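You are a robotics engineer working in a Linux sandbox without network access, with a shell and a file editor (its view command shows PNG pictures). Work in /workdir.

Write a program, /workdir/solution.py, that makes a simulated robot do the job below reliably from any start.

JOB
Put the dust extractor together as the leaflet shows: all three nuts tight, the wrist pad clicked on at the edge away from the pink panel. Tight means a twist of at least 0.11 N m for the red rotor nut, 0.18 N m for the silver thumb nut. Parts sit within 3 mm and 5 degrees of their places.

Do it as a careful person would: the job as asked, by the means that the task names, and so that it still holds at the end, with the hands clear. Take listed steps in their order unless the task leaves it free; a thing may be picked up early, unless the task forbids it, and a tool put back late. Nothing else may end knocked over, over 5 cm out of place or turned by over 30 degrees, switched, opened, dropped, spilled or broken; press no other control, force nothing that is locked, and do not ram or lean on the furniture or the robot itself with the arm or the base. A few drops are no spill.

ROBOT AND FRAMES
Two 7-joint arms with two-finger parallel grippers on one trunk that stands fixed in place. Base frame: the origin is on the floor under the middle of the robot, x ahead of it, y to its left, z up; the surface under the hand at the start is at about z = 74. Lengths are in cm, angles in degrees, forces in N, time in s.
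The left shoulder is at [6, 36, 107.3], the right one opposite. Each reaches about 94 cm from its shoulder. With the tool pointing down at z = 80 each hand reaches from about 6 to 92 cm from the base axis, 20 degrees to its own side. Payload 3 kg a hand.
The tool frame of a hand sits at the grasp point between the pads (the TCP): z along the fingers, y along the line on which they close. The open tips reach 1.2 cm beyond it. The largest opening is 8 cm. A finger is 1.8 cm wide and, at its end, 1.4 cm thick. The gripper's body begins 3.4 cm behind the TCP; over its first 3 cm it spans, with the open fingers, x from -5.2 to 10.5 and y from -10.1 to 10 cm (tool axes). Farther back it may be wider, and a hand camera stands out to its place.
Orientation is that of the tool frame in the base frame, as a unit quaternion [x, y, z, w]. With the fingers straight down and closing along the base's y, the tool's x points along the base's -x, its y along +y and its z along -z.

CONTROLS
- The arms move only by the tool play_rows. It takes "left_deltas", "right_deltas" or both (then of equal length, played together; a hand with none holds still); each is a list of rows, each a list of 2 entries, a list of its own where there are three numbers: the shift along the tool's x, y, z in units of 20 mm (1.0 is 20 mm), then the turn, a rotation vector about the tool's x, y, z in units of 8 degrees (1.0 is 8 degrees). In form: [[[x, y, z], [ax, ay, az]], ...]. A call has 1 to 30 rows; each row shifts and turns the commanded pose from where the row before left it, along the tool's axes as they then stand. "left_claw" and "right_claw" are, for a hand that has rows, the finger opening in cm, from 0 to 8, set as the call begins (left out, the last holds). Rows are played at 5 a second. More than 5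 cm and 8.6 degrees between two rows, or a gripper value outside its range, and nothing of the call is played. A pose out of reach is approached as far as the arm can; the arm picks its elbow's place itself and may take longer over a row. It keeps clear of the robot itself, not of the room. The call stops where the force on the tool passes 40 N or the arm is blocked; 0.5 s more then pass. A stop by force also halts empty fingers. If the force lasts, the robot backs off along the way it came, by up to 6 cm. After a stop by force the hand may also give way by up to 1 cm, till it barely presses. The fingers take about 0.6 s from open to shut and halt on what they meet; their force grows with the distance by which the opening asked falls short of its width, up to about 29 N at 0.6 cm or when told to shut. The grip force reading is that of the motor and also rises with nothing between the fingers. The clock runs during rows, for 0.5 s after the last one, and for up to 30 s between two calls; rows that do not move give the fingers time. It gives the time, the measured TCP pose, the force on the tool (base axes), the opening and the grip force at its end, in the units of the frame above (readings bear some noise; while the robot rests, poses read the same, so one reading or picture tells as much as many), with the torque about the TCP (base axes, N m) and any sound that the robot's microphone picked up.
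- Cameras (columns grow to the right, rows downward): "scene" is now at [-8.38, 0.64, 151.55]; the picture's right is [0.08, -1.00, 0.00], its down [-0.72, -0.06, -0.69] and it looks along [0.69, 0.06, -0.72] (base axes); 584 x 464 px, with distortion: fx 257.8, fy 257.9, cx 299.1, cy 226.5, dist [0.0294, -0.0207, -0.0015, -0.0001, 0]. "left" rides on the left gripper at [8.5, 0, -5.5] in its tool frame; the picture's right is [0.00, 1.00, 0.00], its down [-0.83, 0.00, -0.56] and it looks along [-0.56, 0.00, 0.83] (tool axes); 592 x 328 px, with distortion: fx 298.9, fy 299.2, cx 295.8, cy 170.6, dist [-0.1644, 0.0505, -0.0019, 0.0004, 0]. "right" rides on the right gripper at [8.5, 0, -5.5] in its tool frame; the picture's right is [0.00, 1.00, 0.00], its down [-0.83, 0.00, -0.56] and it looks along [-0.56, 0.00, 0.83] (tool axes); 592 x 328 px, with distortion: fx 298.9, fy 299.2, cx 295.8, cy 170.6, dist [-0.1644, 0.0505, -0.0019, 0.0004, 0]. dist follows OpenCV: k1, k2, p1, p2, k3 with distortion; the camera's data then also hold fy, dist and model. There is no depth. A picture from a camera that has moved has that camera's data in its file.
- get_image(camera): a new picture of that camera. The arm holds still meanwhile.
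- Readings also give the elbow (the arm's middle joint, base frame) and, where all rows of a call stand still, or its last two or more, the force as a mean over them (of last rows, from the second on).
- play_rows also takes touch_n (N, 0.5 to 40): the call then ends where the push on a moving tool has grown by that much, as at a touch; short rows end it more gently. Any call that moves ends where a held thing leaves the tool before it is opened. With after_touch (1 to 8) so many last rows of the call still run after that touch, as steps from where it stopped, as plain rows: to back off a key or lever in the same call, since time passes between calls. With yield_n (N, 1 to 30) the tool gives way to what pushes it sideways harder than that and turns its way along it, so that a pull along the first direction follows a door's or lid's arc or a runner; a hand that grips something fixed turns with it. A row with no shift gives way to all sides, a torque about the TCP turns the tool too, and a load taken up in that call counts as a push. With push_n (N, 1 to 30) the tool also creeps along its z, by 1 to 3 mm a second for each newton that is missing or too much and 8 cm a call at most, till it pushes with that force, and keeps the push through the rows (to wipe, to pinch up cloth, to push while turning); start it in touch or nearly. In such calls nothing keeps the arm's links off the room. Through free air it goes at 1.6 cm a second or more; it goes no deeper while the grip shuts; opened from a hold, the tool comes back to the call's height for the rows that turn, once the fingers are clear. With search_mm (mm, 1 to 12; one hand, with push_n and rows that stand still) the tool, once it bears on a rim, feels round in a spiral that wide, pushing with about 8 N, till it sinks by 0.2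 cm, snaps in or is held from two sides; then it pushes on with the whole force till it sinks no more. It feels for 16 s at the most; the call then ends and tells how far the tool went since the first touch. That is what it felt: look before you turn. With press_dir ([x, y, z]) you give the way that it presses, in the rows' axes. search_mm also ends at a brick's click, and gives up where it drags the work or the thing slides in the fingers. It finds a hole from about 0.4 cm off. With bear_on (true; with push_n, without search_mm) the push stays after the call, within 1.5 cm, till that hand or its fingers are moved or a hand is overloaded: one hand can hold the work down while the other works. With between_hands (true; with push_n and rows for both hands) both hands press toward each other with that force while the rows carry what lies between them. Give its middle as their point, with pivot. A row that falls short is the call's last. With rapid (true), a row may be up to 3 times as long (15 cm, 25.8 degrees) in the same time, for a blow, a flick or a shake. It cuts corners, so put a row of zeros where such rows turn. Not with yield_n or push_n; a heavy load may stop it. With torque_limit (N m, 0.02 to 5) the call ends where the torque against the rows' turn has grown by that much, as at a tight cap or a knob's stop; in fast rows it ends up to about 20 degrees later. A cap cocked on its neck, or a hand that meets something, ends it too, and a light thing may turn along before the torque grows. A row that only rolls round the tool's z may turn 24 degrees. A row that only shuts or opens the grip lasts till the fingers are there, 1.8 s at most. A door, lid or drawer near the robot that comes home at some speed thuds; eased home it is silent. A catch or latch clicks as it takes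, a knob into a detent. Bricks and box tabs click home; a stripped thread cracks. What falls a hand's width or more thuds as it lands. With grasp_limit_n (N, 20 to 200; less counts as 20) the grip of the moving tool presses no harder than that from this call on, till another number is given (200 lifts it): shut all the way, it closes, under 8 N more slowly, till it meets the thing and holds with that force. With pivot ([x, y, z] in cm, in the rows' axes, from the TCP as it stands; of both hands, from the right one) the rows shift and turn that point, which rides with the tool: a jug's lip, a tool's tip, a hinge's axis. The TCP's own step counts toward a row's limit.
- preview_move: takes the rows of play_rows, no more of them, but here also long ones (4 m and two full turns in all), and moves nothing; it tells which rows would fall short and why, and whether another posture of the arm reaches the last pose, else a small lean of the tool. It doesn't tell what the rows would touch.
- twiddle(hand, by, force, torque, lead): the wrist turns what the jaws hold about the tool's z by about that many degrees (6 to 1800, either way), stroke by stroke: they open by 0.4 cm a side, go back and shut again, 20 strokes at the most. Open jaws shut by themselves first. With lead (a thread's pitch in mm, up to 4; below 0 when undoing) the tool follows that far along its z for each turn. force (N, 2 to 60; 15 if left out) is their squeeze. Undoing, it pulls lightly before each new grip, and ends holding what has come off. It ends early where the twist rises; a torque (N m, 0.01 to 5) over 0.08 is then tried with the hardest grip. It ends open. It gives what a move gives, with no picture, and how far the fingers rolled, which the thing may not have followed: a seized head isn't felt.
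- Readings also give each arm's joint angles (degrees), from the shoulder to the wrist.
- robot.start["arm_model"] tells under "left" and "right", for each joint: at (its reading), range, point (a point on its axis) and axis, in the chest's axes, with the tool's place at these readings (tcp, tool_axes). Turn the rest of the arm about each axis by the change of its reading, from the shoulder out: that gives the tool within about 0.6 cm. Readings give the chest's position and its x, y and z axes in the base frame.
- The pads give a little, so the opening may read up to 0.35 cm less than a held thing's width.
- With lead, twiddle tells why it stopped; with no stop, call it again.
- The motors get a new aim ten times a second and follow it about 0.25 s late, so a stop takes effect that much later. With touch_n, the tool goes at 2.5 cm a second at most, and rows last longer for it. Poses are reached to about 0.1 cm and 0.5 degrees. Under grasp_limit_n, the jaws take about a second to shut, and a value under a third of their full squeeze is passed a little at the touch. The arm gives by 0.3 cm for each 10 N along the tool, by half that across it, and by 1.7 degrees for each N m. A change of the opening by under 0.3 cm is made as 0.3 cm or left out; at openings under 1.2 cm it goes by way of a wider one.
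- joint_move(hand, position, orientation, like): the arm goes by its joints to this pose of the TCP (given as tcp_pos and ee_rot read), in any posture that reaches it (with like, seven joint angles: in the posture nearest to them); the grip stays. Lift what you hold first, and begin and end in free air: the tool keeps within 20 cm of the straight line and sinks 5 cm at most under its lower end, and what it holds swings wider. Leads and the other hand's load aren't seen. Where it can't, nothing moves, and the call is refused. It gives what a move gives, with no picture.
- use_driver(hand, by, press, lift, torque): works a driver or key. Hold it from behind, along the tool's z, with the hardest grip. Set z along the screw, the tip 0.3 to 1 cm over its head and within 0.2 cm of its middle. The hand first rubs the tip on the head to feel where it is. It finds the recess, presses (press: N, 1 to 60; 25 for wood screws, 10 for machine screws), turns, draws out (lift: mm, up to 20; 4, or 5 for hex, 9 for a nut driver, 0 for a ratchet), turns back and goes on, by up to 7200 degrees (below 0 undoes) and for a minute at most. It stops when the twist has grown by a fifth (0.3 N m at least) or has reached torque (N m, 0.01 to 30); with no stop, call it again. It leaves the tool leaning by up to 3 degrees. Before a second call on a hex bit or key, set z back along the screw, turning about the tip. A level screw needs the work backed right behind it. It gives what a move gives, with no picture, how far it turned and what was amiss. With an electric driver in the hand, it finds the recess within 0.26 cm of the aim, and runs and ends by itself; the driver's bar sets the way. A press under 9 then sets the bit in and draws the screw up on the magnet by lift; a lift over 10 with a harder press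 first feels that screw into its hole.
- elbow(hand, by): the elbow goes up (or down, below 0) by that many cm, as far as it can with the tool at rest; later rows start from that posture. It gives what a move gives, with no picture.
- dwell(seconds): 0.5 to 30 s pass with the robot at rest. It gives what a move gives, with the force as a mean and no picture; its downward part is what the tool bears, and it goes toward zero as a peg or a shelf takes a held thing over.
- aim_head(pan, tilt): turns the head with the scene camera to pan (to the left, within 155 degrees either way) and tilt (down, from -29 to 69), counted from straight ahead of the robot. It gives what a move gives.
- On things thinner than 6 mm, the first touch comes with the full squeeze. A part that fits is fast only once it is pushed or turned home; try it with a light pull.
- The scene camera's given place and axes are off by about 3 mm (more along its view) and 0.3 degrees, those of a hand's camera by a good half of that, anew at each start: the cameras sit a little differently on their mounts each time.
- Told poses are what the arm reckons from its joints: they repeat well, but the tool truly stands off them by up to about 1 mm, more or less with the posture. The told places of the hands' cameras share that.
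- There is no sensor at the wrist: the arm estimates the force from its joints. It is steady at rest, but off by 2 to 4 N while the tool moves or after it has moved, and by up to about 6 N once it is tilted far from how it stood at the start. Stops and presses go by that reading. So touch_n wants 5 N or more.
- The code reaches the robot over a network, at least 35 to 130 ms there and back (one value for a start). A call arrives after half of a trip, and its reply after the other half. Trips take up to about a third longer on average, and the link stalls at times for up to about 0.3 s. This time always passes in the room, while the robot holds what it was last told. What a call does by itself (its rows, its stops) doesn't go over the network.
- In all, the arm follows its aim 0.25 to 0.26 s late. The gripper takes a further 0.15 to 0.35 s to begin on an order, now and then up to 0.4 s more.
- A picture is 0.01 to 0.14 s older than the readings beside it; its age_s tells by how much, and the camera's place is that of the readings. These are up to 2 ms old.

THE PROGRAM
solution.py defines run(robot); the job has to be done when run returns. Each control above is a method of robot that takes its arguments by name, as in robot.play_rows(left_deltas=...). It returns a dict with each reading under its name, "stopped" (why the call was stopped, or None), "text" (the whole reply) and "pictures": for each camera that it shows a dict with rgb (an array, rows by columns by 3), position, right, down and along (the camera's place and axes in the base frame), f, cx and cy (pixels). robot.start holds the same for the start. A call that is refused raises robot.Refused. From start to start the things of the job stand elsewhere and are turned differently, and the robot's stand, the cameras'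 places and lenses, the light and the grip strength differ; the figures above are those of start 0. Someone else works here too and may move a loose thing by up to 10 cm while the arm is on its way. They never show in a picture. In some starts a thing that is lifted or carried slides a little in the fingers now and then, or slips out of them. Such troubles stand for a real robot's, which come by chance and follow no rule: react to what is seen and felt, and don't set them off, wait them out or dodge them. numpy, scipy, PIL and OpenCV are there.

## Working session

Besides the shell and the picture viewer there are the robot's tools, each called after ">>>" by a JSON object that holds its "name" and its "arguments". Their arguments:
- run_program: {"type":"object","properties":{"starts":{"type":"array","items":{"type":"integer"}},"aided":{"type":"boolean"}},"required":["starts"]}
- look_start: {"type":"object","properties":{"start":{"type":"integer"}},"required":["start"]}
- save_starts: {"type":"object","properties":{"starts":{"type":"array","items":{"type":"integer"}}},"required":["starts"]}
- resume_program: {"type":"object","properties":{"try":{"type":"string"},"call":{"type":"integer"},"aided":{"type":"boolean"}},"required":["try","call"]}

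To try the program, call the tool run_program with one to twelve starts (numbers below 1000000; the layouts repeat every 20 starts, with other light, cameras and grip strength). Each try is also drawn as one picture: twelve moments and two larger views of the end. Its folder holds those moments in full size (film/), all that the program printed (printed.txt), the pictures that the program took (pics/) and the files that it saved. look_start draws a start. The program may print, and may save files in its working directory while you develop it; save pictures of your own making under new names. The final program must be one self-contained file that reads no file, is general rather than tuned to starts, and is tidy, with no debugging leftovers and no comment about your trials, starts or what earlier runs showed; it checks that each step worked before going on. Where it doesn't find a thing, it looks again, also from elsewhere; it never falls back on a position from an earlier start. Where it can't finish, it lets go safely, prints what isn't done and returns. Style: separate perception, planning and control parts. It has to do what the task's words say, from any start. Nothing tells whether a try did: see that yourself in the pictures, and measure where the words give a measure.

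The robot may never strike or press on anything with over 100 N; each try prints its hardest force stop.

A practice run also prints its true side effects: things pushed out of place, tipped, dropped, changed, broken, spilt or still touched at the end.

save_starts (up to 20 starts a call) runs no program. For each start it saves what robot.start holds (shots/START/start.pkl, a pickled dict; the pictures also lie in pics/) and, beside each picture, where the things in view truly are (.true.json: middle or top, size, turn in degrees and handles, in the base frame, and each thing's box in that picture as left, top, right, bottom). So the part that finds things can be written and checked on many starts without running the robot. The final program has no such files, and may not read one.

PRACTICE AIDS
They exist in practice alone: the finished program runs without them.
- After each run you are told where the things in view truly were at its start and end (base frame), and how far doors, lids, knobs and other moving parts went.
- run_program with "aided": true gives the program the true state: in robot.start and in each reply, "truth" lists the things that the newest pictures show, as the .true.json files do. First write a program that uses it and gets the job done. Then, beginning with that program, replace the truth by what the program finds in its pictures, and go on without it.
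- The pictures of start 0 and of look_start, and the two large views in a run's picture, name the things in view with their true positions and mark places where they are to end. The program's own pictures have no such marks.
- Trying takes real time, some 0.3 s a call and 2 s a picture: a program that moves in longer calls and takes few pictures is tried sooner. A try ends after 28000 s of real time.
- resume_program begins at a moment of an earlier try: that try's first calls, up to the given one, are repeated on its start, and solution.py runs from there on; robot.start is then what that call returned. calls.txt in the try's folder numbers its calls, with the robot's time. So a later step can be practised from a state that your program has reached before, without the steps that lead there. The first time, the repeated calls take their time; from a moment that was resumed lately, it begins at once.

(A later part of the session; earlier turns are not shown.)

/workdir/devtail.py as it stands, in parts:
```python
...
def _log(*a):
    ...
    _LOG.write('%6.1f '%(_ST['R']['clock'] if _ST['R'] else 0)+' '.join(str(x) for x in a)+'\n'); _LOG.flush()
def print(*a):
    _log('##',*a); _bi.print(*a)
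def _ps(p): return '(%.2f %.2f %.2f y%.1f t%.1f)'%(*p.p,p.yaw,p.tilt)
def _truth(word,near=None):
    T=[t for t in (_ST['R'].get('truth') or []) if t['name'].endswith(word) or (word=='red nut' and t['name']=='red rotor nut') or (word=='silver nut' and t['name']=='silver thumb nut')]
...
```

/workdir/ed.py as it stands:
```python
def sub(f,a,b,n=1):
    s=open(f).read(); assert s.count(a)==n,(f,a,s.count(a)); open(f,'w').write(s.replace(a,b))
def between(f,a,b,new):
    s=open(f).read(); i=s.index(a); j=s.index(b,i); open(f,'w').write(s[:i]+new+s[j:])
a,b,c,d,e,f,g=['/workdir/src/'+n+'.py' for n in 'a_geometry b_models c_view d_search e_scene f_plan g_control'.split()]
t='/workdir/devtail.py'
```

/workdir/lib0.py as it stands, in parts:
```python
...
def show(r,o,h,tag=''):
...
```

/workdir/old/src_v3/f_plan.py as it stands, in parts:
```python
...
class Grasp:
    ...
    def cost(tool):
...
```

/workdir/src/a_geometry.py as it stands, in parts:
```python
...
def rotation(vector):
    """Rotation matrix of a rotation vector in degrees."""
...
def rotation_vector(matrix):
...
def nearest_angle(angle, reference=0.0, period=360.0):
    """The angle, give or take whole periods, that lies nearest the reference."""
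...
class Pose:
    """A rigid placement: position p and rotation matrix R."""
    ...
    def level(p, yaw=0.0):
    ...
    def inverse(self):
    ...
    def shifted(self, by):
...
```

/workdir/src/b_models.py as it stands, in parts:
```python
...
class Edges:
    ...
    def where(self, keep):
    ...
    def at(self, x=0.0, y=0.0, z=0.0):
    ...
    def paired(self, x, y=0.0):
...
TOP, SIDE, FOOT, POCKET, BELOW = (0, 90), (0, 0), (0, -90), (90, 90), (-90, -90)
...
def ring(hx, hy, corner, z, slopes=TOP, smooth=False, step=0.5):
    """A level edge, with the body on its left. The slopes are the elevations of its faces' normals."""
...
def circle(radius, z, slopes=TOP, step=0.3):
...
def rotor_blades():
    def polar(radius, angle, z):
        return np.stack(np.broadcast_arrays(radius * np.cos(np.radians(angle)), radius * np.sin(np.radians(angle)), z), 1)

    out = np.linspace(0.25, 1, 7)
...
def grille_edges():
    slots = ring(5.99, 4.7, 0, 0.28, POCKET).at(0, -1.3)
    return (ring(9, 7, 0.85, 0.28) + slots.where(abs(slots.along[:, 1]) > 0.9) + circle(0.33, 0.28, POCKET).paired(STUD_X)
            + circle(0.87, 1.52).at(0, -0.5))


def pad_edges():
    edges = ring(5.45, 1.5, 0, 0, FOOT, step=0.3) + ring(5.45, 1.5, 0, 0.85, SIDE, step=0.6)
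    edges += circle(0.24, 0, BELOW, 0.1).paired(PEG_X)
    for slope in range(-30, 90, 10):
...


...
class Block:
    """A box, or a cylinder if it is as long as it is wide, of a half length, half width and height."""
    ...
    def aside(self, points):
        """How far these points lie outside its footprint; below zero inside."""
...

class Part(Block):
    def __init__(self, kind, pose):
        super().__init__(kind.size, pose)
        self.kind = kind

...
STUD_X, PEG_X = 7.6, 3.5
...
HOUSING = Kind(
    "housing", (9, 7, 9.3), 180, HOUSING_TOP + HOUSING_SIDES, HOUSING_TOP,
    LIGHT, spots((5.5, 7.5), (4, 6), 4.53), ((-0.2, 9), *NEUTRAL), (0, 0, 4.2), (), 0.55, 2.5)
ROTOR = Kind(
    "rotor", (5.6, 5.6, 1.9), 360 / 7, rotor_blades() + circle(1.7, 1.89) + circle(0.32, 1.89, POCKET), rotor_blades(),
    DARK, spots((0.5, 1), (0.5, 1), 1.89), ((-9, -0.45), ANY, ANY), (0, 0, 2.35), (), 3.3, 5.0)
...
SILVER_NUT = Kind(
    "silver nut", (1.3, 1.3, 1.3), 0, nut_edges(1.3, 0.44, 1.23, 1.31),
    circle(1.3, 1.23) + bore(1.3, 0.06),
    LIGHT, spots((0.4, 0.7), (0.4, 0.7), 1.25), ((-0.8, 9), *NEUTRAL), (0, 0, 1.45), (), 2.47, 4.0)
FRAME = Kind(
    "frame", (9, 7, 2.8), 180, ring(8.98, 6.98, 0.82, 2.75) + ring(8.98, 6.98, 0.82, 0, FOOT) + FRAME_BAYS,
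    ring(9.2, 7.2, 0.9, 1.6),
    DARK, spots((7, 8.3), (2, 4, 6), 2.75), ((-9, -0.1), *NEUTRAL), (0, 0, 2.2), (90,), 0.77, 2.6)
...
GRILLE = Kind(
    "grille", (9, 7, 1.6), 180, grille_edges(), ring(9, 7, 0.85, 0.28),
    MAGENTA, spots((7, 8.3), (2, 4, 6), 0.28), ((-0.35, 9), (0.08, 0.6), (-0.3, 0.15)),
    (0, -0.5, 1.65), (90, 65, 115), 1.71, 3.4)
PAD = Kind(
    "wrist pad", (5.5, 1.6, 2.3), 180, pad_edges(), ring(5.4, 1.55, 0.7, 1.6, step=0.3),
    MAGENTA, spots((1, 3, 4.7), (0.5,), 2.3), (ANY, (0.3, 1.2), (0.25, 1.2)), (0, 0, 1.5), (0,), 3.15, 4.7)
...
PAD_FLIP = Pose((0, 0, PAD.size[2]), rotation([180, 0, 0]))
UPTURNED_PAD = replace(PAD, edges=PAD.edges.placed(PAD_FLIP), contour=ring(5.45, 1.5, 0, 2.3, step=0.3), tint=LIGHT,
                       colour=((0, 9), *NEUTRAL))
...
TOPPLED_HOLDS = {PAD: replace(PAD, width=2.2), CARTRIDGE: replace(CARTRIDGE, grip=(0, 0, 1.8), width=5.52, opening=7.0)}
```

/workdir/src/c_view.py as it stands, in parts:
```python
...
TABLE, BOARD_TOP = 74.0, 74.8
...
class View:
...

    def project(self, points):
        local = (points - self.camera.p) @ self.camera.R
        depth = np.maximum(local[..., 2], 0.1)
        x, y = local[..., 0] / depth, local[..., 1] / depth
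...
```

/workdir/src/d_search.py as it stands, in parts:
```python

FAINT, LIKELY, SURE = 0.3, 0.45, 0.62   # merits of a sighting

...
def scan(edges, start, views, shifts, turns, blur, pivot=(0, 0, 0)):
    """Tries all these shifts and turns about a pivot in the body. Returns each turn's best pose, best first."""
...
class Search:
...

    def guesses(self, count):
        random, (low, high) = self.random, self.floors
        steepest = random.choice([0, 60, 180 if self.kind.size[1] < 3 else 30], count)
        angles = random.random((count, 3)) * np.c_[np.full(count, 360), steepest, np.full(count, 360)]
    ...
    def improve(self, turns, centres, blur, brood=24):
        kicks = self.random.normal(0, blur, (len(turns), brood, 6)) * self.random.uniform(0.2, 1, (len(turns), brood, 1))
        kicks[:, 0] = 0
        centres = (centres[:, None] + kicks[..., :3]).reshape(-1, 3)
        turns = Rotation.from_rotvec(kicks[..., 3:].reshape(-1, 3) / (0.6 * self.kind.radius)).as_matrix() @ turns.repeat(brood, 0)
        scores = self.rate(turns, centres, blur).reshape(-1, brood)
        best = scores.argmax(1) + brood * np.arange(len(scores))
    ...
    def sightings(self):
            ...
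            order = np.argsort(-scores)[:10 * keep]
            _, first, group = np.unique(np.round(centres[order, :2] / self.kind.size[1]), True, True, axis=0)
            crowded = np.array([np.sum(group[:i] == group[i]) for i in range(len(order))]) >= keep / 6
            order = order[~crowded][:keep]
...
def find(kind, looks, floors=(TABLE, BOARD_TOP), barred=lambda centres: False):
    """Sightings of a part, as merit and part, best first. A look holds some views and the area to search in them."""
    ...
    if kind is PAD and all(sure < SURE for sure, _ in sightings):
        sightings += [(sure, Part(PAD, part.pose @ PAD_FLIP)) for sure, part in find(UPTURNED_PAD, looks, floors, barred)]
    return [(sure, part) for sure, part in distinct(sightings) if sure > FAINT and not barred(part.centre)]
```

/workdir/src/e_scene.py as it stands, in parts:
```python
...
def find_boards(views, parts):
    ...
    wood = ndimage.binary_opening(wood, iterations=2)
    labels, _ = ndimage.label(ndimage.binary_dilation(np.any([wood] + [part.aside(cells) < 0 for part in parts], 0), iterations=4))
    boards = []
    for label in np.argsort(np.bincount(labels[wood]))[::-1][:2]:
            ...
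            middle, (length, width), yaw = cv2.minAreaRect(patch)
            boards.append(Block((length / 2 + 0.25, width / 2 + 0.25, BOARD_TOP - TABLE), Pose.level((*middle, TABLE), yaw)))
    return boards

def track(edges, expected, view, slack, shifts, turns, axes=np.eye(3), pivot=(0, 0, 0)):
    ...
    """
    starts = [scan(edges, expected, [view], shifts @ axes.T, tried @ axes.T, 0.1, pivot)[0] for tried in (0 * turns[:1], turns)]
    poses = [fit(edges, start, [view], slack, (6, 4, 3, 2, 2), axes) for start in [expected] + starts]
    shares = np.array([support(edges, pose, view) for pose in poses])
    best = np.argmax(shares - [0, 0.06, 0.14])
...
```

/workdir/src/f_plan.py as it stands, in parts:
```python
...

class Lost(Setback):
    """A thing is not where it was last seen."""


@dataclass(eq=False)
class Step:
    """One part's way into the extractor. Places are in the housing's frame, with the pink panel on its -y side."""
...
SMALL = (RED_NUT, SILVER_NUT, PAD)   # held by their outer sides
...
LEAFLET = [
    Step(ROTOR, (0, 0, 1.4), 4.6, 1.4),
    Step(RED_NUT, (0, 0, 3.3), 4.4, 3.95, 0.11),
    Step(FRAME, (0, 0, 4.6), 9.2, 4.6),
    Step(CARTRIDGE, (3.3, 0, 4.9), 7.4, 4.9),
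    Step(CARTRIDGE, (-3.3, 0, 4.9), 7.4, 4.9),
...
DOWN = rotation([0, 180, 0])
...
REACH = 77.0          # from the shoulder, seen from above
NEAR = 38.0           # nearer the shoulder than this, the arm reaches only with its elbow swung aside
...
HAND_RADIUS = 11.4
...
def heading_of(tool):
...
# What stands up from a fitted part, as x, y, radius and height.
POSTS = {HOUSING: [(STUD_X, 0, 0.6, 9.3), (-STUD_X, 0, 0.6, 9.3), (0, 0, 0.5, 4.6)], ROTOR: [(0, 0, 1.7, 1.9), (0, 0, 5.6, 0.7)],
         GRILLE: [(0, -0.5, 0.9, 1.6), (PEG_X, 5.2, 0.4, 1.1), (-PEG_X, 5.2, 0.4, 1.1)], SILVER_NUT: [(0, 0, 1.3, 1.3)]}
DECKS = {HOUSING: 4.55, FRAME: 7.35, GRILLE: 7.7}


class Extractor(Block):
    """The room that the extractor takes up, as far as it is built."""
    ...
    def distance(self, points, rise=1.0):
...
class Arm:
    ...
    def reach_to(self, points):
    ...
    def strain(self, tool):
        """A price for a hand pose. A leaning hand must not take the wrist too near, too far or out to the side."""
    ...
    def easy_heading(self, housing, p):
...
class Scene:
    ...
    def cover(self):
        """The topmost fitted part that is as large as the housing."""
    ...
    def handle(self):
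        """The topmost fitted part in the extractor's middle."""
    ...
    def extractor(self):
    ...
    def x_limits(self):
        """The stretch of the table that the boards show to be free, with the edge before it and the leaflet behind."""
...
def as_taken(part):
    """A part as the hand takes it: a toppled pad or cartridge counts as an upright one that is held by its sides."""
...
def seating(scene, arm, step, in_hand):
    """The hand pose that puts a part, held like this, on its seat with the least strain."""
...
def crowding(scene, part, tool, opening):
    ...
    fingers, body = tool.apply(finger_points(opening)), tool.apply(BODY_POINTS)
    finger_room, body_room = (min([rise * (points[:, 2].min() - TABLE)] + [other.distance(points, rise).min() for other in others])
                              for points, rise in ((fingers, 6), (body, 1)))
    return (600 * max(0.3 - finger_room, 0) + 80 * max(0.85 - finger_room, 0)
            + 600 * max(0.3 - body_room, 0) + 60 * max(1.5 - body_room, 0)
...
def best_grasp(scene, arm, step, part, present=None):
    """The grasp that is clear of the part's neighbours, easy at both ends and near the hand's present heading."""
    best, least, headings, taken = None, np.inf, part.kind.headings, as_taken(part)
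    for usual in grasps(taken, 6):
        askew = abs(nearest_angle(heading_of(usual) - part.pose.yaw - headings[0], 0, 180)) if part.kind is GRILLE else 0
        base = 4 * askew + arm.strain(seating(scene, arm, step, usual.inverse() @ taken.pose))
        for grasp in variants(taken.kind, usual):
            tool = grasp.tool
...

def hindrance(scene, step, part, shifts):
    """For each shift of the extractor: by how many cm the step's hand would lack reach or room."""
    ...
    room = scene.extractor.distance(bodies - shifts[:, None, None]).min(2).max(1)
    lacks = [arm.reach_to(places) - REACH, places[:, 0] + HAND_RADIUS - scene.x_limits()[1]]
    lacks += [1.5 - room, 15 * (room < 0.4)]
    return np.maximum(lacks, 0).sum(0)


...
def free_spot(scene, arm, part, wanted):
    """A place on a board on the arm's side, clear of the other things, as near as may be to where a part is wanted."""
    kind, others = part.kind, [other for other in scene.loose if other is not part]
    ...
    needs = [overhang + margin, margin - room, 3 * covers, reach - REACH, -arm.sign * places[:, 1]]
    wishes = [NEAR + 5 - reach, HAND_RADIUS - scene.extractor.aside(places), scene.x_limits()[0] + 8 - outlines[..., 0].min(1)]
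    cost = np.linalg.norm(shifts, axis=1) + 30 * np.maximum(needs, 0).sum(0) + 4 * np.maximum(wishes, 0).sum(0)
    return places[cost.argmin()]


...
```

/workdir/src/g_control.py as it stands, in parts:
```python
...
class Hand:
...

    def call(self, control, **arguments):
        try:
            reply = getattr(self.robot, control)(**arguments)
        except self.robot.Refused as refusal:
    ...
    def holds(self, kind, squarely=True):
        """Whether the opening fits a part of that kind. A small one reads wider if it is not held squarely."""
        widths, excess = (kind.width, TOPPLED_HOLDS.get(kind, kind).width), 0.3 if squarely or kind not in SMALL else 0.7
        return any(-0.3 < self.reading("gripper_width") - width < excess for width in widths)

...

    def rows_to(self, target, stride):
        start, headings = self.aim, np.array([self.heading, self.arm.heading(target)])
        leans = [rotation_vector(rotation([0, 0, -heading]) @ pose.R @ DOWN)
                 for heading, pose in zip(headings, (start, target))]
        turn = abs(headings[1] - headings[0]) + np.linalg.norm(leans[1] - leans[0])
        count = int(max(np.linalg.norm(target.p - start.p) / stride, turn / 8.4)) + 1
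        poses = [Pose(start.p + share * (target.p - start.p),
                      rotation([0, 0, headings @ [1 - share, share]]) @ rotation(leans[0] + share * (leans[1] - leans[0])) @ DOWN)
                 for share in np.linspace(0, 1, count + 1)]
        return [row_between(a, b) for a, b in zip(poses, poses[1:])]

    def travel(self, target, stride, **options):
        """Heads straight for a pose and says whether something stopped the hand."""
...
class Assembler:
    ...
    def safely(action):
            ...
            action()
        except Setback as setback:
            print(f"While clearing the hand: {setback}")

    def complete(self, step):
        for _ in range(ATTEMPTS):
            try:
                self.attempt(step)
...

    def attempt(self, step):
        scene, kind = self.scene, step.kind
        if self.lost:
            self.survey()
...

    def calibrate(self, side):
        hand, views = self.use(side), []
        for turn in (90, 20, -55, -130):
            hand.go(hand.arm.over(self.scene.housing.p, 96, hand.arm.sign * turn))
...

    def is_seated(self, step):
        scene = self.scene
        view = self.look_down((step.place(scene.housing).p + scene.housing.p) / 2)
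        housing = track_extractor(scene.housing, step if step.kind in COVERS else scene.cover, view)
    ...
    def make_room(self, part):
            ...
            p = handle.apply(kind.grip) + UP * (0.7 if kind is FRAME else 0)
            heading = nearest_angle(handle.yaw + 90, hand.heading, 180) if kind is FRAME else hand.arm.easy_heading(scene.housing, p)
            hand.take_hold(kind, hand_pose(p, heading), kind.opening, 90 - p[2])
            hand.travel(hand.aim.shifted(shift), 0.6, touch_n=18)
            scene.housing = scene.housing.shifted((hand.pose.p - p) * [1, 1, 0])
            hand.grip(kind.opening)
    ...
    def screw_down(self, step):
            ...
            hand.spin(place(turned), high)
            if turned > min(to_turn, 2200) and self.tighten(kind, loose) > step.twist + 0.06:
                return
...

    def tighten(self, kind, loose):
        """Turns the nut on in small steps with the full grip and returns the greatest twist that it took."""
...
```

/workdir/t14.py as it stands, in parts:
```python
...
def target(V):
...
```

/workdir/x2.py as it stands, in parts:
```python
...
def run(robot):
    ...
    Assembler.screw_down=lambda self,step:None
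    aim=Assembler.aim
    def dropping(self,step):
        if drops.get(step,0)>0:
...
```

```bash
cd /workdir && python3 - <<'E'
from ed import *
sub(f,'''    cost = np.linalg.norm(shifts, axis=1) + 30 * np.maximum(needs, 0).sum(0) + 4 * np.maximum(wishes, 0).sum(0)
    return places[cost.argmin()]
''','''    return places[np.argmin(np.linalg.norm(shifts, axis=1) + 30 * shortfall(needs) + 4 * shortfall(wishes))]
''')
sub(f,'''    lacks = [arm.reach_to(places) - REACH, places[:, 0] + HAND_RADIUS - scene.x_limits()[1]]
    lacks += [1.5 - room, 15 * (room < 0.4)]
    return np.maximum(lacks, 0).sum(0)
''','''    overreach = [arm.reach_to(places) - REACH, places[:, 0] + HAND_RADIUS - scene.x_limits()[1]]
    return shortfall(overreach + [1.5 - room, 15 * (room < 0.4)])
''')
sub(f,'''def hindrance(''','''def shortfall(lacks):
    """The sum of those lacks that are above zero."""
    return sum(np.maximum(lack, 0) for lack in lacks)


def hindrance(''')
sub(f,'''class Lost(Setback):
    """A thing is not where it was last seen."""
''','''class Lost(Setback):
    """A thing is not where it was last seen."""


TROUBLES = (Setback, ValueError, IndexError, cv2.error)   # a picture that makes no sense can also end a computation
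''')
sub(g,'''        except Setback as setback:
            print(f"While clearing the hand: {setback}")''','''        except TROUBLES as trouble:
            print(f"While clearing the hand: {trouble}")''')
sub(g,'''            except Setback as setback:
                print(f"{step.kind.name}: {setback}")
                self.lost = self.lost or isinstance(setback, Lost)
''','''            except TROUBLES as trouble:
                print(f"{step.kind.name}: {trouble}")
                self.lost = self.lost or isinstance(trouble, Lost)
''')
sub(g,'''            hand.travel(hand.aim.shifted(shift), 0.6, touch_n=18)
''','''            goal = hand.aim.shifted(shift)
            for _ in range(3):
                if not hand.travel(goal, 0.6, touch_n=18):
                    break
''')
s=open('x2.py').read()
s=s.replace("    aim=Assembler.aim\n","""    survey=Assembler.survey
    def full_survey(self):
        kept=list(LEAFLET); LEAFLET[:]=steps
        try: survey(self)
        finally: LEAFLET[:]=kept
    Assembler.survey=full_survey
    aim=Assembler.aim
""")
open('x2.py','w').write(s)
s=open('devtail.py').read()
s=s.replace("def print(*a):\n    _log('##',*a); _bi.print(*a)","def print(*a):\n    import sys\n    _log('##',*a); _bi.print(*a)\n    if sys.exc_info()[0] and not issubclass(sys.exc_info()[0],Setback): _log(_tb.format_exc()); _bi.print('ERROR',_tb.format_exc()[-600:])")
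open('devtail.py','w').write(s)
E
./mk
```

```text
(no output)
```

>>> {"name": "run_program", "arguments": {"starts": [118,116,107,108], "aided": true}}

```text
start 118: the program ran to its end; ended at 855 s after 457 calls; force stops 0; side effects: none; picture: runs/038_start118/film.png
truly, at the start (base frame, cm): extractor housing middle [60.9, -4.8, 78.6], turned 160.0 degrees; extractor rotor middle [45.4, 19.8, 75.7], turned -129.0 degrees; filter frame middle [68.8, 16.8, 76.2], turned 102.0 degrees; filter cartridge middle [51.6, -21.8, 76.0], turned -90.0 degrees; filter cartridge middle [51.6, -30.6, 76.0], turned -90.0 degrees; extractor grille middle [69.2, -32.3, 75.6], turned -104.0 degrees; red rotor nut middle [46.8, 36.5, 75.1], turned 108.0 degrees; silver thumb nut middle [53.1, 32.5, 75.4], turned -90.0 degrees; silver thumb nut middle [63.3, 33.1, 75.4], turned -28.0 degrees; wrist pad middle [51.6, -38.8, 75.9], turned 0.0 degrees; rotor board middle [60.6, 25.0, 74.4], turned -90.0 degrees; filter board middle [60.6, -30.0, 74.4], turned -90.0 degrees; door lever middle [18.8, 62.2, 102.1], turned to -0.0 degrees (shut 0.0, open 40.0)
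truly, at the end (base frame, cm): extractor housing middle [60.7, -4.8, 78.6], turned 158.0 degrees; filter frame middle [60.7, -4.8, 80.0], turned -22.0 degrees; filter cartridge middle [63.8, -6.1, 80.1], turned -22.0 degrees; filter cartridge middle [57.8, -3.5, 80.1], turned -22.0 degrees; extractor grille middle [60.8, -4.8, 82.2], turned 158.0 degrees; silver thumb nut middle [67.8, -7.6, 82.3], turned -153.0 degrees; silver thumb nut middle [53.7, -1.9, 82.3], turned -92.0 degrees; wrist pad middle [58.8, -9.6, 82.9], turned -22.0 degrees; filter board middle [60.6, -30.0, 74.4], turned -90.0 degrees; rotor board middle [60.6, 25.0, 74.4], turned -90.0 degrees; black powder jar middle [69.6, -54.0, 76.1], turned -90.0 degrees; yellow powder jar middle [76.1, -54.0, 76.1], turned -90.0 degrees; purple powder jar middle [69.6, -60.5, 76.1], turned -90.0 degrees; beige powder jar middle [76.1, -60.5, 76.1], turned -90.0 degrees; green lacquer bottle middle [82.6, -54.0, 77.4], turned -90.0 degrees; door lever middle [18.8, 62.2, 102.1], turned to -0.0 degrees (shut 0.0, open 40.0)
truly, parts that move: door lever turns from 0 (shut) to 40 (open) degrees: -0 at the start, -0 to -0 on the way, -0 at the end
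red nut: it leans and is laid flat first
The extractor is assembled.

start 116: the program ran to its end; ended at 853 s after 477 calls; force stops 0; side effects: none; picture: runs/038_start116/film.png
truly, at the start (base frame, cm): extractor housing middle [60.5, 1.0, 78.6], turned 15.0 degrees; extractor rotor middle [45.3, 22.6, 75.7], turned -39.0 degrees; filter frame middle [64.0, 30.5, 76.2], turned -88.0 degrees; filter cartridge middle [45.3, -16.1, 76.0], turned 100.0 degrees; filter cartridge middle [46.7, -25.8, 76.0], turned -90.0 degrees; extractor grille middle [63.7, -25.2, 75.6], turned -90.0 degrees; red rotor nut middle [38.5, 40.7, 75.0], turned 66.0 degrees; silver thumb nut middle [48.2, 37.4, 75.4], turned -88.0 degrees; silver thumb nut middle [53.7, 37.6, 75.4], turned -88.0 degrees; wrist pad middle [46.7, -34.0, 75.9], turned 0.0 degrees; rotor board middle [56.0, 30.2, 74.4], turned -88.0 degrees; filter board middle [55.7, -25.2, 74.4], turned -90.0 degrees
truly, at the end (base frame, cm): extractor housing middle [58.0, 1.5, 78.6], turned 11.0 degrees; filter frame middle [58.0, 1.5, 80.0], turned -170.0 degrees; filter cartridge middle [54.9, 0.9, 80.1], turned -170.0 degrees; filter cartridge middle [61.3, 2.1, 80.1], turned 11.0 degrees; extractor grille middle [58.0, 1.6, 82.2], turned 11.0 degrees; silver thumb nut middle [50.5, 0.1, 82.3], turned -160.0 degrees; silver thumb nut middle [65.4, 2.9, 82.3], turned -150.0 degrees; wrist pad middle [57.1, 6.7, 82.9], turned 11.0 degrees; rotor board middle [56.0, 30.2, 74.4], turned -88.0 degrees; filter board middle [55.7, -25.2, 74.4], turned -90.0 degrees; black powder jar middle [64.6, -49.0, 76.1], turned -90.0 degrees; yellow powder jar middle [71.1, -49.0, 76.1],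 turned -90.0 degrees; purple powder jar middle [64.6, -55.5, 76.1], turned -90.0 degrees; beige powder jar middle [71.1, -55.5, 76.1], turned -90.0 degrees; green lacquer bottle middle [77.6, -49.0, 77.4], turned -90.0 degrees; orange lacquer bottle middle [77.6, -55.5, 77.4], turned -90.0 degrees
truly, parts that move: door lever turns from 0 (shut) to 40 (open) degrees: -0 at the start, -0 to -0 on the way, -0 at the end
red nut: it leans and is laid flat first
The extractor is assembled.

start 107: the program ran to its end; ended at 863 s after 488 calls; force stops 0; side effects: none; picture: runs/038_start107/film.png
truly, at the start (base frame, cm): extractor housing middle [68.0, -7.9, 78.6], turned -178.0 degrees; extractor rotor middle [57.6, 12.9, 75.7], turned 76.0 degrees; filter frame middle [73.3, 17.7, 76.2], turned -91.0 degrees; filter cartridge middle [56.3, -24.0, 76.0], turned 170.0 degrees; filter cartridge middle [56.8, -35.4, 76.0], turned -89.0 degrees; extractor grille middle [76.2, -38.4, 75.6], turned 3.0 degrees; red rotor nut middle [53.5, 29.6, 75.0], turned 10.0 degrees; silver thumb nut middle [57.9, 25.4, 75.4], turned -91.0 degrees; silver thumb nut middle [63.4, 25.4, 75.4], turned -91.0 degrees; wrist pad middle [57.0, -43.6, 75.9], turned 1.0 degrees; rotor board middle [65.3, 17.8, 74.4], turned -91.0 degrees; filter board middle [65.8, -34.6, 74.4], turned -89.0 degrees
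truly, at the end (base frame, cm): extractor housing middle [63.3, -6.0, 78.6], turned 180.0 degrees; filter frame middle [63.3, -6.0, 80.0], turned 180.0 degrees; filter cartridge middle [66.7, -5.9, 80.1], turned 180.0 degrees; filter cartridge middle [60.1, -5.9, 80.1], turned 0.0 degrees; extractor grille middle [63.3, -6.0, 82.2], turned 180.0 degrees; silver thumb nut middle [55.7, -5.9, 82.3], turned -145.0 degrees; silver thumb nut middle [70.9, -6.1, 82.3], turned -147.0 degrees; wrist pad middle [63.3, -11.2, 82.9], turned -1.0 degrees; filter board middle [65.8, -34.6, 74.4], turned -89.0 degrees; rotor board middle [65.3, 17.9, 74.4], turned -91.0 degrees; door lever middle [23.8, 57.2, 102.1], turned to -0.0 degrees (shut 0.0, open 40.0); black powder jar middle [74.6, -59.0, 76.1], turned -90.0 degrees; yellow powder jar middle [81.1, -59.0, 76.1], turned -90.0 degrees; purple powder jar middle [74.6, -65.5, 76.1], turned -90.0 degrees
truly, parts that move: door lever turns from 0 (shut) to 40 (open) degrees: -0 at the start, -0 to -0 on the way, -0 at the end
red nut: it leans and is laid flat first
silver nut: it has moved
The extractor is assembled.

start 108: the program ran to its end; ended at 873 s after 480 calls; force stops 0; side effects: none; picture: runs/038_start108/film.png
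truly, at the start (base frame, cm): extractor housing middle [52.2, 3.8, 78.6], turned -54.0 degrees; extractor rotor middle [37.7, 27.3, 75.7], turned 128.0 degrees; filter frame middle [58.3, 30.1, 76.2], turned -92.0 degrees; filter cartridge middle [42.2, -15.1, 76.0], turned -91.0 degrees; filter cartridge middle [42.5, -25.1, 76.0], turned -80.0 degrees; extractor grille middle [59.0, -23.6, 75.6], turned -91.0 degrees; red rotor nut middle [34.1, 42.1, 75.1], turned 144.0 degrees; silver thumb nut middle [43.0, 38.1, 75.4], turned -92.0 degrees; silver thumb nut middle [48.5, 37.9, 75.4], turned -92.0 degrees; wrist pad middle [41.8, -32.1, 75.9], turned -1.0 degrees; rotor board middle [50.3, 30.4, 74.4], turned -92.0 degrees; filter board middle [51.0, -23.4, 74.4], turned -91.0 degrees; door lever middle [8.9, 67.2, 102.1], turned to -0.0 degrees (shut 0.0, open 40.0)
truly, at the end (base frame, cm): extractor housing middle [52.2, 4.0, 78.6], turned -60.0 degrees; filter frame middle [52.3, 4.0, 80.0], turned -60.0 degrees; filter cartridge middle [54.0, 1.0, 80.1], turned -59.0 degrees; filter cartridge middle [50.6, 6.8, 80.1], turned -59.0 degrees; extractor grille middle [52.3, 4.0, 82.2], turned -60.0 degrees; silver thumb nut middle [48.4, 10.5, 82.3], turned -161.0 degrees; silver thumb nut middle [56.1, -2.6, 82.3], turned -161.0 degrees; wrist pad middle [56.8, 6.6, 82.9], turned 120.0 degrees; rotor board middle [50.3, 30.4, 74.4], turned -92.0 degrees; black powder jar middle [59.6, -49.0, 76.1], turned -90.0 degrees; filter board middle [51.0, -23.4, 74.4], turned -91.0 degrees; yellow powder jar middle [66.1, -49.0, 76.1], turned -90.0 degrees; purple powder jar middle [59.6, -55.5, 76.1], turned -90.0 degrees; green lacquer bottle middle [72.6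, -49.0, 77.4], turned -90.0 degrees; beige powder jar middle [66.1, -55.5, 76.1], turned -90.0 degrees; orange lacquer bottle middle [72.6, -55.5, 77.4], turned -90.0 degrees
truly, parts that move: door lever turns from 0 (shut) to 40 (open) degrees: -0 at the start, -0 to -0 on the way, -0 at the end
red nut: it leans and is laid flat first
The extractor is assembled.
```

```bash
cd /workdir && ./S 038; python3 - <<'E'
import json,glob,numpy as np
rows={}
for s in range(20):
    T={}
    for f in glob.glob(f'/workdir/shots/{s}/pics/*.true.json'):
        J=json.load(open(f)); J=J if isinstance(J,list) else J.get('things',J)
        for t in J: T[(t['name'],round(t['centre'][0]),round(t['centre'][1]))]=t
    T=list(T.values())
    B={t['name']:t for t in T if 'board' in t['name']}
    out=[]
    for t in sorted(T,key=lambda t:(t['name'],-t['centre'][1])):
        n=t['name']
        if n in('extractor rotor','filter frame','red rotor nut','silver thumb nut'): b=B.get('rotor board')
        elif n in('filter cartridge','extractor grille','wrist pad'): b=B.get('filter board')
        else: continue
        if b is None: continue
        a=np.radians(b['yaw']+90); d=np.array(t['centre'][:2])-b['centre'][:2]
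        d=np.array([[np.cos(a),np.sin(a)],[-np.sin(a),np.cos(a)]])@d
        out.append('%s(%.0f,%.0f%s%s)'%(n.split()[-1][:3] if 'nut' not in n else n[:3],*d,' y%.0f'%(t['yaw']-b['yaw']) if 'nut' not in n and 'rotor' not in n else '',' T%.0f'%t['tilt'] if t['tilt']>1 else ''))
    H=[t for t in T if 'housing' in t['name']][0]
    print(s,'H(%.0f,%.0f)'%tuple(H['centre'][:2]),*['B(%.0f,%.0f)'%tuple(b['centre'][:2]) for b in B.values()],*out)
E
```

```text
038_start107 find< [0.58, 0.66, 0.67] tw [0.3, 0.39, 0.14, 0.27] ey 37.8 judge< [0.54, 0.55] track< [0.59, 0.63] surveys 1 locates 11 shots 79
038_start108 find< [0.52, 0.67, 0.69] tw [0.31, 0.3, 0.25] ey 37.58 judge< [0.55, 0.55] track< [0.47, 0.63] surveys 1 locates 10 shots 70
038_start116 find< [0.72, 0.75, 0.76] tw [0.37, 0.18, 0.25, 0.31] ey 37.5 judge< [0.52, 0.6] track< [0.58, 0.63] surveys 1 locates 10 shots 72
038_start118 find< [0.63, 0.63, 0.66] tw [0.36, 0.31, 0.31] ey 41.81 judge< [0.57, 0.58] track< [0.58, 0.62] surveys 1 locates 10 shots 70
0 H(73,4) B(65,35) B(66,-20) gri(11,0 y-23) rot(-13,-7) car(-10,10 y-89) car(-9,-1 y0) fra(8,0 y0) red(-16,5) sil(-2,11) sil(-8,8) pad(-9,-9 y90)
1 H(64,0) B(65,-29) B(66,24) gri(9,5 y-3) rot(-10,-7) car(-9,8 y0) car(-9,-1 y0) fra(8,-0 y0) red(-15,10) sil(-2,8) sil(-7,7) pad(-5,-10 y-18)
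2 H(71,-8) B(71,20) B(70,-33) gri(10,-4 y81) rot(-14,-4) car(-9,8 y0) car(-9,-1 y0) fra(7,-3 y92) red(-13,8) sil(-2,9) sil(-7,8) pad(-9,-9 y90)
3 H(63,-2) B(56,25) B(56,-30) gri(14,-3 y-5) rot(-9,-4) car(-9,8 y0) car(-9,-1 y0) fra(8,0 y0) red(-15,7) sil(-3,12 T51) sil(-8,8) pad(-9,-9 y90)
4 H(68,-10) B(66,-35) B(66,20) gri(11,-3 y91) rot(-14,-10) car(-9,8 y0) car(-9,-1 y0) fra(8,0 y0) red(-15,2) sil(-7,8) sil(-2,8) pad(-9,-9 y90)
5 H(74,3) B(65,30) B(66,-25) gri(8,0 y0) rot(-9,-9) car(-10,10 y-10) car(-9,-1 y0) fra(8,-0 y0) red(-16,8) sil(-3,11) sil(-7,8) pad(-9,-9 y90)
6 H(70,-9) B(66,20) B(66,-35) gri(8,0 y0) rot(-15,-6) car(-7,8 y2) car(-9,-1 y0) fra(8,0 y0) red(-16,6) sil(-7,8) sil(-2,8) pad(-9,-9 y90)
7 H(68,-8) B(66,-35) B(65,18) gri(10,-4 y92) rot(-8,-5) car(-9,11 y259) car(-9,-1 y0) fra(8,0 y0) red(-12,12 T38) sil(-8,7) sil(-2,8) pad(-9,-9 y90)
8 H(52,4) B(50,30) B(51,-23) gri(8,-0 y0) rot(-12,-4) car(-9,8 y0) car(-8,-2 y11) fra(8,0 y0) red(-17,11 T43) sil(-8,7) sil(-2,7) pad(-9,-9 y90)
9 H(67,3) B(71,30) rot(-11,-5) fra(8,0 y0) red(-15,8) sil(-7,8) sil(-2,8)
10 H(68,-4) B(70,21) B(71,-35) gri(8,0 y0) rot(-13,-3) car(-9,11 y63) car(-9,-1 y0) fra(8,0 y0) red(-18,10) sil(-8,7) sil(-2,5) pad(-9,-9 y90)
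11 H(74,-6) B(71,20) B(70,-35) gri(11,-4 y18) rot(-11,-6) car(-7,11 y57) car(-9,-1 y0) fra(8,0 y0) red(-15,5) sil(-3,12 T47) sil(-8,7) pad(-7,-10 y-46)
12 H(66,-2) B(61,25) B(60,-30) gri(8,4 y195) rot(-13,-2) car(-10,9 y226) car(-9,-1 y0) fra(8,0 y0) red(-13,8) sil(-2,9) sil(-8,8) pad(-9,-9 y90)
13 H(57,-2) B(51,25) B(51,-30) gri(10,-4 y211) rot(-9,-2) car(-10,11 y102) car(-9,-1 y0) fra(11,3 y182) red(-16,9) sil(-8,8) sil(-2,8) pad(-9,-9 y90)
14 H(69,-7) B(66,-35) B(65,17) gri(8,0 y0) rot(-14,-4) car(-10,10 y217) car(-9,-1 y0) fra(11,-2 y181) red(-16,6) sil(1,10) sil(-7,8) pad(-9,-9 y90)
15 H(68,-3) B(61,25) B(61,-30) gri(8,5 y85) rot(-14,-10) car(-9,8 y0) car(-9,-1 y0) fra(8,0 y0) red(-11,1) sil(-8,8) sil(-2,8) pad(-9,-9 y90)
16 H(60,1) B(56,-25) B(56,30) gri(8,0 y0) rot(-11,-7) car(-10,9 y191) car(-9,-1 y0) fra(8,0 y0) red(-17,11 T38) sil(-2,7) sil(-8,7) pad(-9,-9 y90)
17 H(62,-6) B(65,-33) B(66,20) gri(11,-4 y19) rot(-11,-6) car(-9,8 y0) car(-9,-1 y0) fra(8,0 y0) red(-15,11) sil(-7,8) sil(-2,8) pad(-9,-9 y90)
18 H(61,-5) B(61,25) B(61,-30) gri(9,-2 y-14) rot(-15,-5) car(-9,8 y0) car(-9,-1 y0) fra(8,-8 y192) red(-14,12 T45) sil(3,8) sil(-8,8) pad(-9,-9 y90)
19 H(66,-7) B(66,26) B(66,-30) gri(8,0 y0) rot(-14,-12 T8) car(-9,8 y0) car(-9,-1 y0) fra(8,-0 y0) red(-16,1) sil(-2,7) sil(-8,8) pad(-9,-9 y90)
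```

```bash
cd /workdir && cp -r src old/src_v4 && cat src/[a-g]_*.py > /tmp/all.py && awk 'length>120{print FILENAME":"FNR": "length}' src/*.py; python3 - <<'E'
import ast,re,collections
src=open('/tmp/all.py').read(); tree=ast.parse(src)
names=collections.Counter(re.findall(r'[A-Za-z_]\w*',src))
defs=set()
for n in ast.walk(tree):
    if isinstance(n,(ast.FunctionDef,ast.ClassDef)): defs.add(n.name)
    if isinstance(n,ast.Name) and isinstance(n.ctx,ast.Store): defs.add(n.id)
    if isinstance(n,ast.Attribute) and isinstance(n.ctx,ast.Store): defs.add(n.attr)
print('once',[d for d in defs if names[d]<2])
for fn in ast.walk(tree):
    if isinstance(fn,ast.FunctionDef):
        st={n.id for n in ast.walk(fn) if isinstance(n,ast.Name) and isinstance(n.ctx,ast.Store)}|{a.arg for a in fn.args.args}
        ld={n.id for n in ast.walk(fn) if isinstance(n,ast.Name) and isinstance(n.ctx,ast.Load)}
        u=st-ld-{'_','self'}
        if u: print(fn.name,u)
print('nodoc',[fn.name for fn in ast.walk(tree) if isinstance(fn,(ast.FunctionDef,ast.ClassDef)) and not ast.get_docstring(fn) and fn.end_lineno-fn.lineno>5])
E
```

```text
src/b_models.py:91: 122
src/b_models.py:119: 122
src/d_search.py:200: 121
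src/d_search.py:203: 131
src/d_search.py:242: 122
src/e_scene.py:39: 131
src/e_scene.py:45: 125
src/e_scene.py:54: 128
src/f_plan.py:90: 129
src/f_plan.py:311: 131
src/f_plan.py:322: 121
src/f_plan.py:393: 127
src/g_control.py:63: 121
src/g_control.py:95: 130
src/g_control.py:377: 133
once ['__add__', '__matmul__']
sightings {'first'}
tighten {'kind'}
nodoc ['rotor_blades', 'pad_edges', 'Part', '__init__', 'project', 'guesses', 'improve', '__init__', 'option', '__init__', 'call', 'rows_to', '__init__', 'run', 'complete', 'attempt', 'calibrate', 'is_seated']
```

```bash
cd /workdir && python3 - <<'E'
from ed import *
sub(b,'''    def polar(radius, angle, z):
        return np.stack(np.broadcast_arrays(radius * np.cos(np.radians(angle)), radius * np.sin(np.radians(angle)), z), 1)
''','''    """The edges of the rotor's seven swept blades."""
    def polar(radius, degrees, z):
        angle = np.radians(degrees)
        return np.stack(np.broadcast_arrays(radius * np.cos(angle), radius * np.sin(angle), z), 1)
''')
sub(b,'''    return (ring(9, 7, 0.85, 0.28) + slots.where(abs(slots.along[:, 1]) > 0.9) + circle(0.33, 0.28, POCKET).paired(STUD_X)
            + circle(0.87, 1.52).at(0, -0.5))
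''','''    holes, knob = circle(0.33, 0.28, POCKET).paired(STUD_X), circle(0.87, 1.52).at(0, -0.5)
    return ring(9, 7, 0.85, 0.28) + slots.where(abs(slots.along[:, 1]) > 0.9) + holes + knob
''')
sub(b,'''def pad_edges():
''','''def pad_edges():
    """The pad's base with its two peg holes, and the outlines of its rounded cushion."""
''')
sub(b,'''class Part(Block):
''','''class Part(Block):
    """One part of a kind, at a pose."""

''')
sub(d,'''        kicks = self.random.normal(0, blur, (len(turns), brood, 6)) * self.random.uniform(0.2, 1, (len(turns), brood, 1))
        kicks[:, 0] = 0
        centres = (centres[:, None] + kicks[..., :3]).reshape(-1, 3)
        turns = Rotation.from_rotvec(kicks[..., 3:].reshape(-1, 3) / (0.6 * self.kind.radius)).as_matrix() @ turns.repeat(brood, 0)
''','''        """Kicks each pose in several random ways and keeps the best of its brood."""
        shape = len(turns), brood
        kicks = self.random.normal(0, blur, (*shape, 6)) * self.random.uniform(0.2, 1, (*shape, 1))
        kicks[:, 0] = 0
        centres = (centres[:, None] + kicks[..., :3]).reshape(-1, 3)
        swings = Rotation.from_rotvec(kicks[..., 3:].reshape(-1, 3) / (0.6 * self.kind.radius))
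        turns = swings.as_matrix() @ turns.repeat(brood, 0)
''')
sub(d,'''            _, first, group = np.unique(np.round(centres[order, :2] / self.kind.size[1]), True, True, axis=0)
''','''            _, group = np.unique(np.round(centres[order, :2] / self.kind.size[1]), return_inverse=True, axis=0)
''')
sub(d,'''    def guesses(self, count):
''','''    def guesses(self, count):
        """Random turns and middles, with level poses on the lowest floor the most common."""
''')
sub(d,'''        sightings += [(sure, Part(PAD, part.pose @ PAD_FLIP)) for sure, part in find(UPTURNED_PAD, looks, floors, barred)]
''','''        upturned = find(UPTURNED_PAD, looks, floors, barred)
        sightings += [(sure, Part(PAD, part.pose @ PAD_FLIP)) for sure, part in upturned]
''')
sub(d,'''FAINT, LIKELY, SURE''','''FAINT, LIKELY, SURE''',1)
sub(e,'''    labels, _ = ndimage.label(ndimage.binary_dilation(np.any([wood] + [part.aside(cells) < 0 for part in parts], 0), iterations=4))
''','''    laden = np.any([wood] + [part.aside(cells) < 0 for part in parts], 0)
    labels, _ = ndimage.label(ndimage.binary_dilation(laden, iterations=4))
''')
sub(e,'''            boards.append(Block((length / 2 + 0.25, width / 2 + 0.25, BOARD_TOP - TABLE), Pose.level((*middle, TABLE), yaw)))
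''','''            size = length / 2 + 0.25, width / 2 + 0.25, BOARD_TOP - TABLE
            boards.append(Block(size, Pose.level((*middle, TABLE), yaw)))
''')
sub(e,'''    starts = [scan(edges, expected, [view], shifts @ axes.T, tried @ axes.T, 0.1, pivot)[0] for tried in (0 * turns[:1], turns)]
''','''    starts = [scan(edges, expected, [view], shifts @ axes.T, tried @ axes.T, 0.1, pivot)[0]
              for tried in (0 * turns[:1], turns)]
''')
between(f,'POSTS = {','DECKS =','''POSTS = {HOUSING: [(STUD_X, 0, 0.6, 9.3), (-STUD_X, 0, 0.6, 9.3), (0, 0, 0.5, 4.6)],
         ROTOR: [(0, 0, 1.7, 1.9), (0, 0, 5.6, 0.7)],
         GRILLE: [(0, -0.5, 0.9, 1.6), (PEG_X, 5.2, 0.4, 1.1), (-PEG_X, 5.2, 0.4, 1.1)],
         SILVER_NUT: [(0, 0, 1.3, 1.3)]}
# The height of the extractor's top face under each cover.
''')
between(f,'''    finger_room, body_room = (min(''','''    return (600 * max(0.3 - finger_room''','''
    def room(points, rise):
        return min([rise * (points[:, 2].min() - TABLE)] + [other.distance(points, rise).min() for other in others])

    finger_room, body_room = room(fingers, 6), room(body, 1)
''')
sub(f,'''        askew = abs(nearest_angle(heading_of(usual) - part.pose.yaw - headings[0], 0, 180)) if part.kind is GRILLE else 0
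        base = 4 * askew + arm.strain(seating(scene, arm, step, usual.inverse() @ taken.pose))
''','''        base = arm.strain(seating(scene, arm, step, usual.inverse() @ taken.pose))
        if part.kind is GRILLE:
            base += 4 * abs(nearest_angle(heading_of(usual) - part.pose.yaw - GRILLE.headings[0], 0, 180))
''')
sub(f,'''    best, least, headings, taken = None, np.inf, part.kind.headings, as_taken(part)
''','''    best, least, taken = None, np.inf, as_taken(part)
''')
sub(f,'''    wishes = [NEAR + 5 - reach, HAND_RADIUS - scene.extractor.aside(places), scene.x_limits()[0] + 8 - outlines[..., 0].min(1)]
''','''    from_edge = outlines[..., 0].min(1) - scene.x_limits()[0]
    wishes = [NEAR + 5 - reach, HAND_RADIUS - scene.extractor.aside(places), 8 - from_edge]
''')
sub(f,'''"""A place on a board on the arm's side, clear of the other things, as near as may be to where a part is wanted."""''','''"""A clear place on a board on the arm's side, as near as may be to where a part is wanted."""''')
sub(g,'''        widths, excess = (kind.width, TOPPLED_HOLDS.get(kind, kind).width), 0.3 if squarely or kind not in SMALL else 0.7
''','''        widths = kind.width, TOPPLED_HOLDS.get(kind, kind).width
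        excess = 0.3 if squarely or kind not in SMALL else 0.7
''')
between(g,'''    def rows_to(self''','''    def travel(''','''    def rows_to(self, target, stride):
        """Rows along the straight line to a pose, which turn the wrist the way that it can go."""
        start, headings = self.aim, np.array([self.heading, self.arm.heading(target)])
        leans = np.array([rotation_vector(rotation([0, 0, -heading]) @ pose.R @ DOWN)
                          for heading, pose in zip(headings, (start, target))])
        turn = abs(headings[1] - headings[0]) + np.linalg.norm(leans[1] - leans[0])
        count = int(max(np.linalg.norm(target.p - start.p) / stride, turn / 8.4)) + 1
        poses = [Pose(mix @ [start.p, target.p], rotation([0, 0, mix @ headings]) @ rotation(mix @ leans) @ DOWN)
                 for mix in np.linspace([1, 0], [0, 1], count + 1)]
        return [row_between(a, b) for a, b in zip(poses, poses[1:])]

''')
sub(g,'''            heading = nearest_angle(handle.yaw + 90, hand.heading, 180) if kind is FRAME else hand.arm.easy_heading(scene.housing, p)
''','''            heading = hand.arm.easy_heading(scene.housing, p)
            if kind is FRAME:
                heading = nearest_angle(handle.yaw + 90, hand.heading, 180)
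''')
sub(g,'self.tighten(kind, loose)','self.tighten(loose)')
sub(g,'def tighten(self, kind, loose)','def tighten(self, loose)')
sub(g,'''    def call(self, control, **arguments):
''','''    def call(self, control, **arguments):
        """Uses one of the robot's controls, and keeps its readings and the sounds that it heard."""
''')
sub(g,'''    def complete(self, step):
''','''    def complete(self, step):
        """Tries a step until it is done, and says whether it is."""
''')
sub(g,'''    def attempt(self, step):
''','''    def attempt(self, step):
        """One go at a step. A part that already sits in its place only has to be made fast."""
''')
sub(g,'''    def calibrate(self, side):
''','''    def calibrate(self, side):
        """Finds the camera's true seat on a hand by looking at the housing from all round."""
''')
sub(g,'''    def is_seated(self, step):
''','''    def is_seated(self, step):
        """Looks whether a step's part is on its seat, and if so measures the extractor by the way."""
''')
sub(c,'''    def project(self, points):
''','''    def project(self, points):
        """The pixels at which these points show."""
''')
E
awk 'length>120{print FILENAME":"FNR": "length}' src/*.py; sed -n 1,6p src/d_search.py; sed -n 1,6p src/e_scene.py; sed -n '/def make_room/,/def fetch/p' src/g_control.py
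```

```text
FAINT, LIKELY, SURE = 0.3, 0.45, 0.62   # merits of a sighting


def grid(*spans):


STEEP = 8.0      # a nut that seems to lean less than this lies flat
TOPPLED = 60.0   # a part that leans more than this does not fall back on its underside


    def make_room(self, part):
        """Slides the extractor along the table if an arm would lack reach or room, and measures it."""
        scene = self.scene
        shift = slide_plan(scene)
        if shift is not None:
            hand = self.use(scene.arm_for(scene.housing.p).side)
            self.measure_extractor(self.look_down(scene.housing.p))
            kind, handle = scene.handle.kind, scene.handle.place(scene.housing)
            p = handle.apply(kind.grip) + UP * (0.7 if kind is FRAME else 0)
            heading = hand.arm.easy_heading(scene.housing, p)
            if kind is FRAME:
                heading = nearest_angle(handle.yaw + 90, hand.heading, 180)
            hand.take_hold(kind, hand_pose(p, heading), kind.opening, 90 - p[2])
            goal = hand.aim.shifted(shift)
            for _ in range(3):
                if not hand.travel(goal, 0.6, touch_n=18):
                    break
            scene.housing = scene.housing.shifted((hand.pose.p - p) * [1, 1, 0])
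            hand.grip(kind.opening)
            self.measure_extractor(self.look_down(scene.housing.p))
        self.use(scene.arm_for(part.pose.p).side)
        if part.kind is GRILLE and scene.extractor.aside(part.centre) > 7:   # once held, it hides the extractor
            self.measure_extractor(self.look_down(scene.housing.p))

    def fetch(self, step, part):
```

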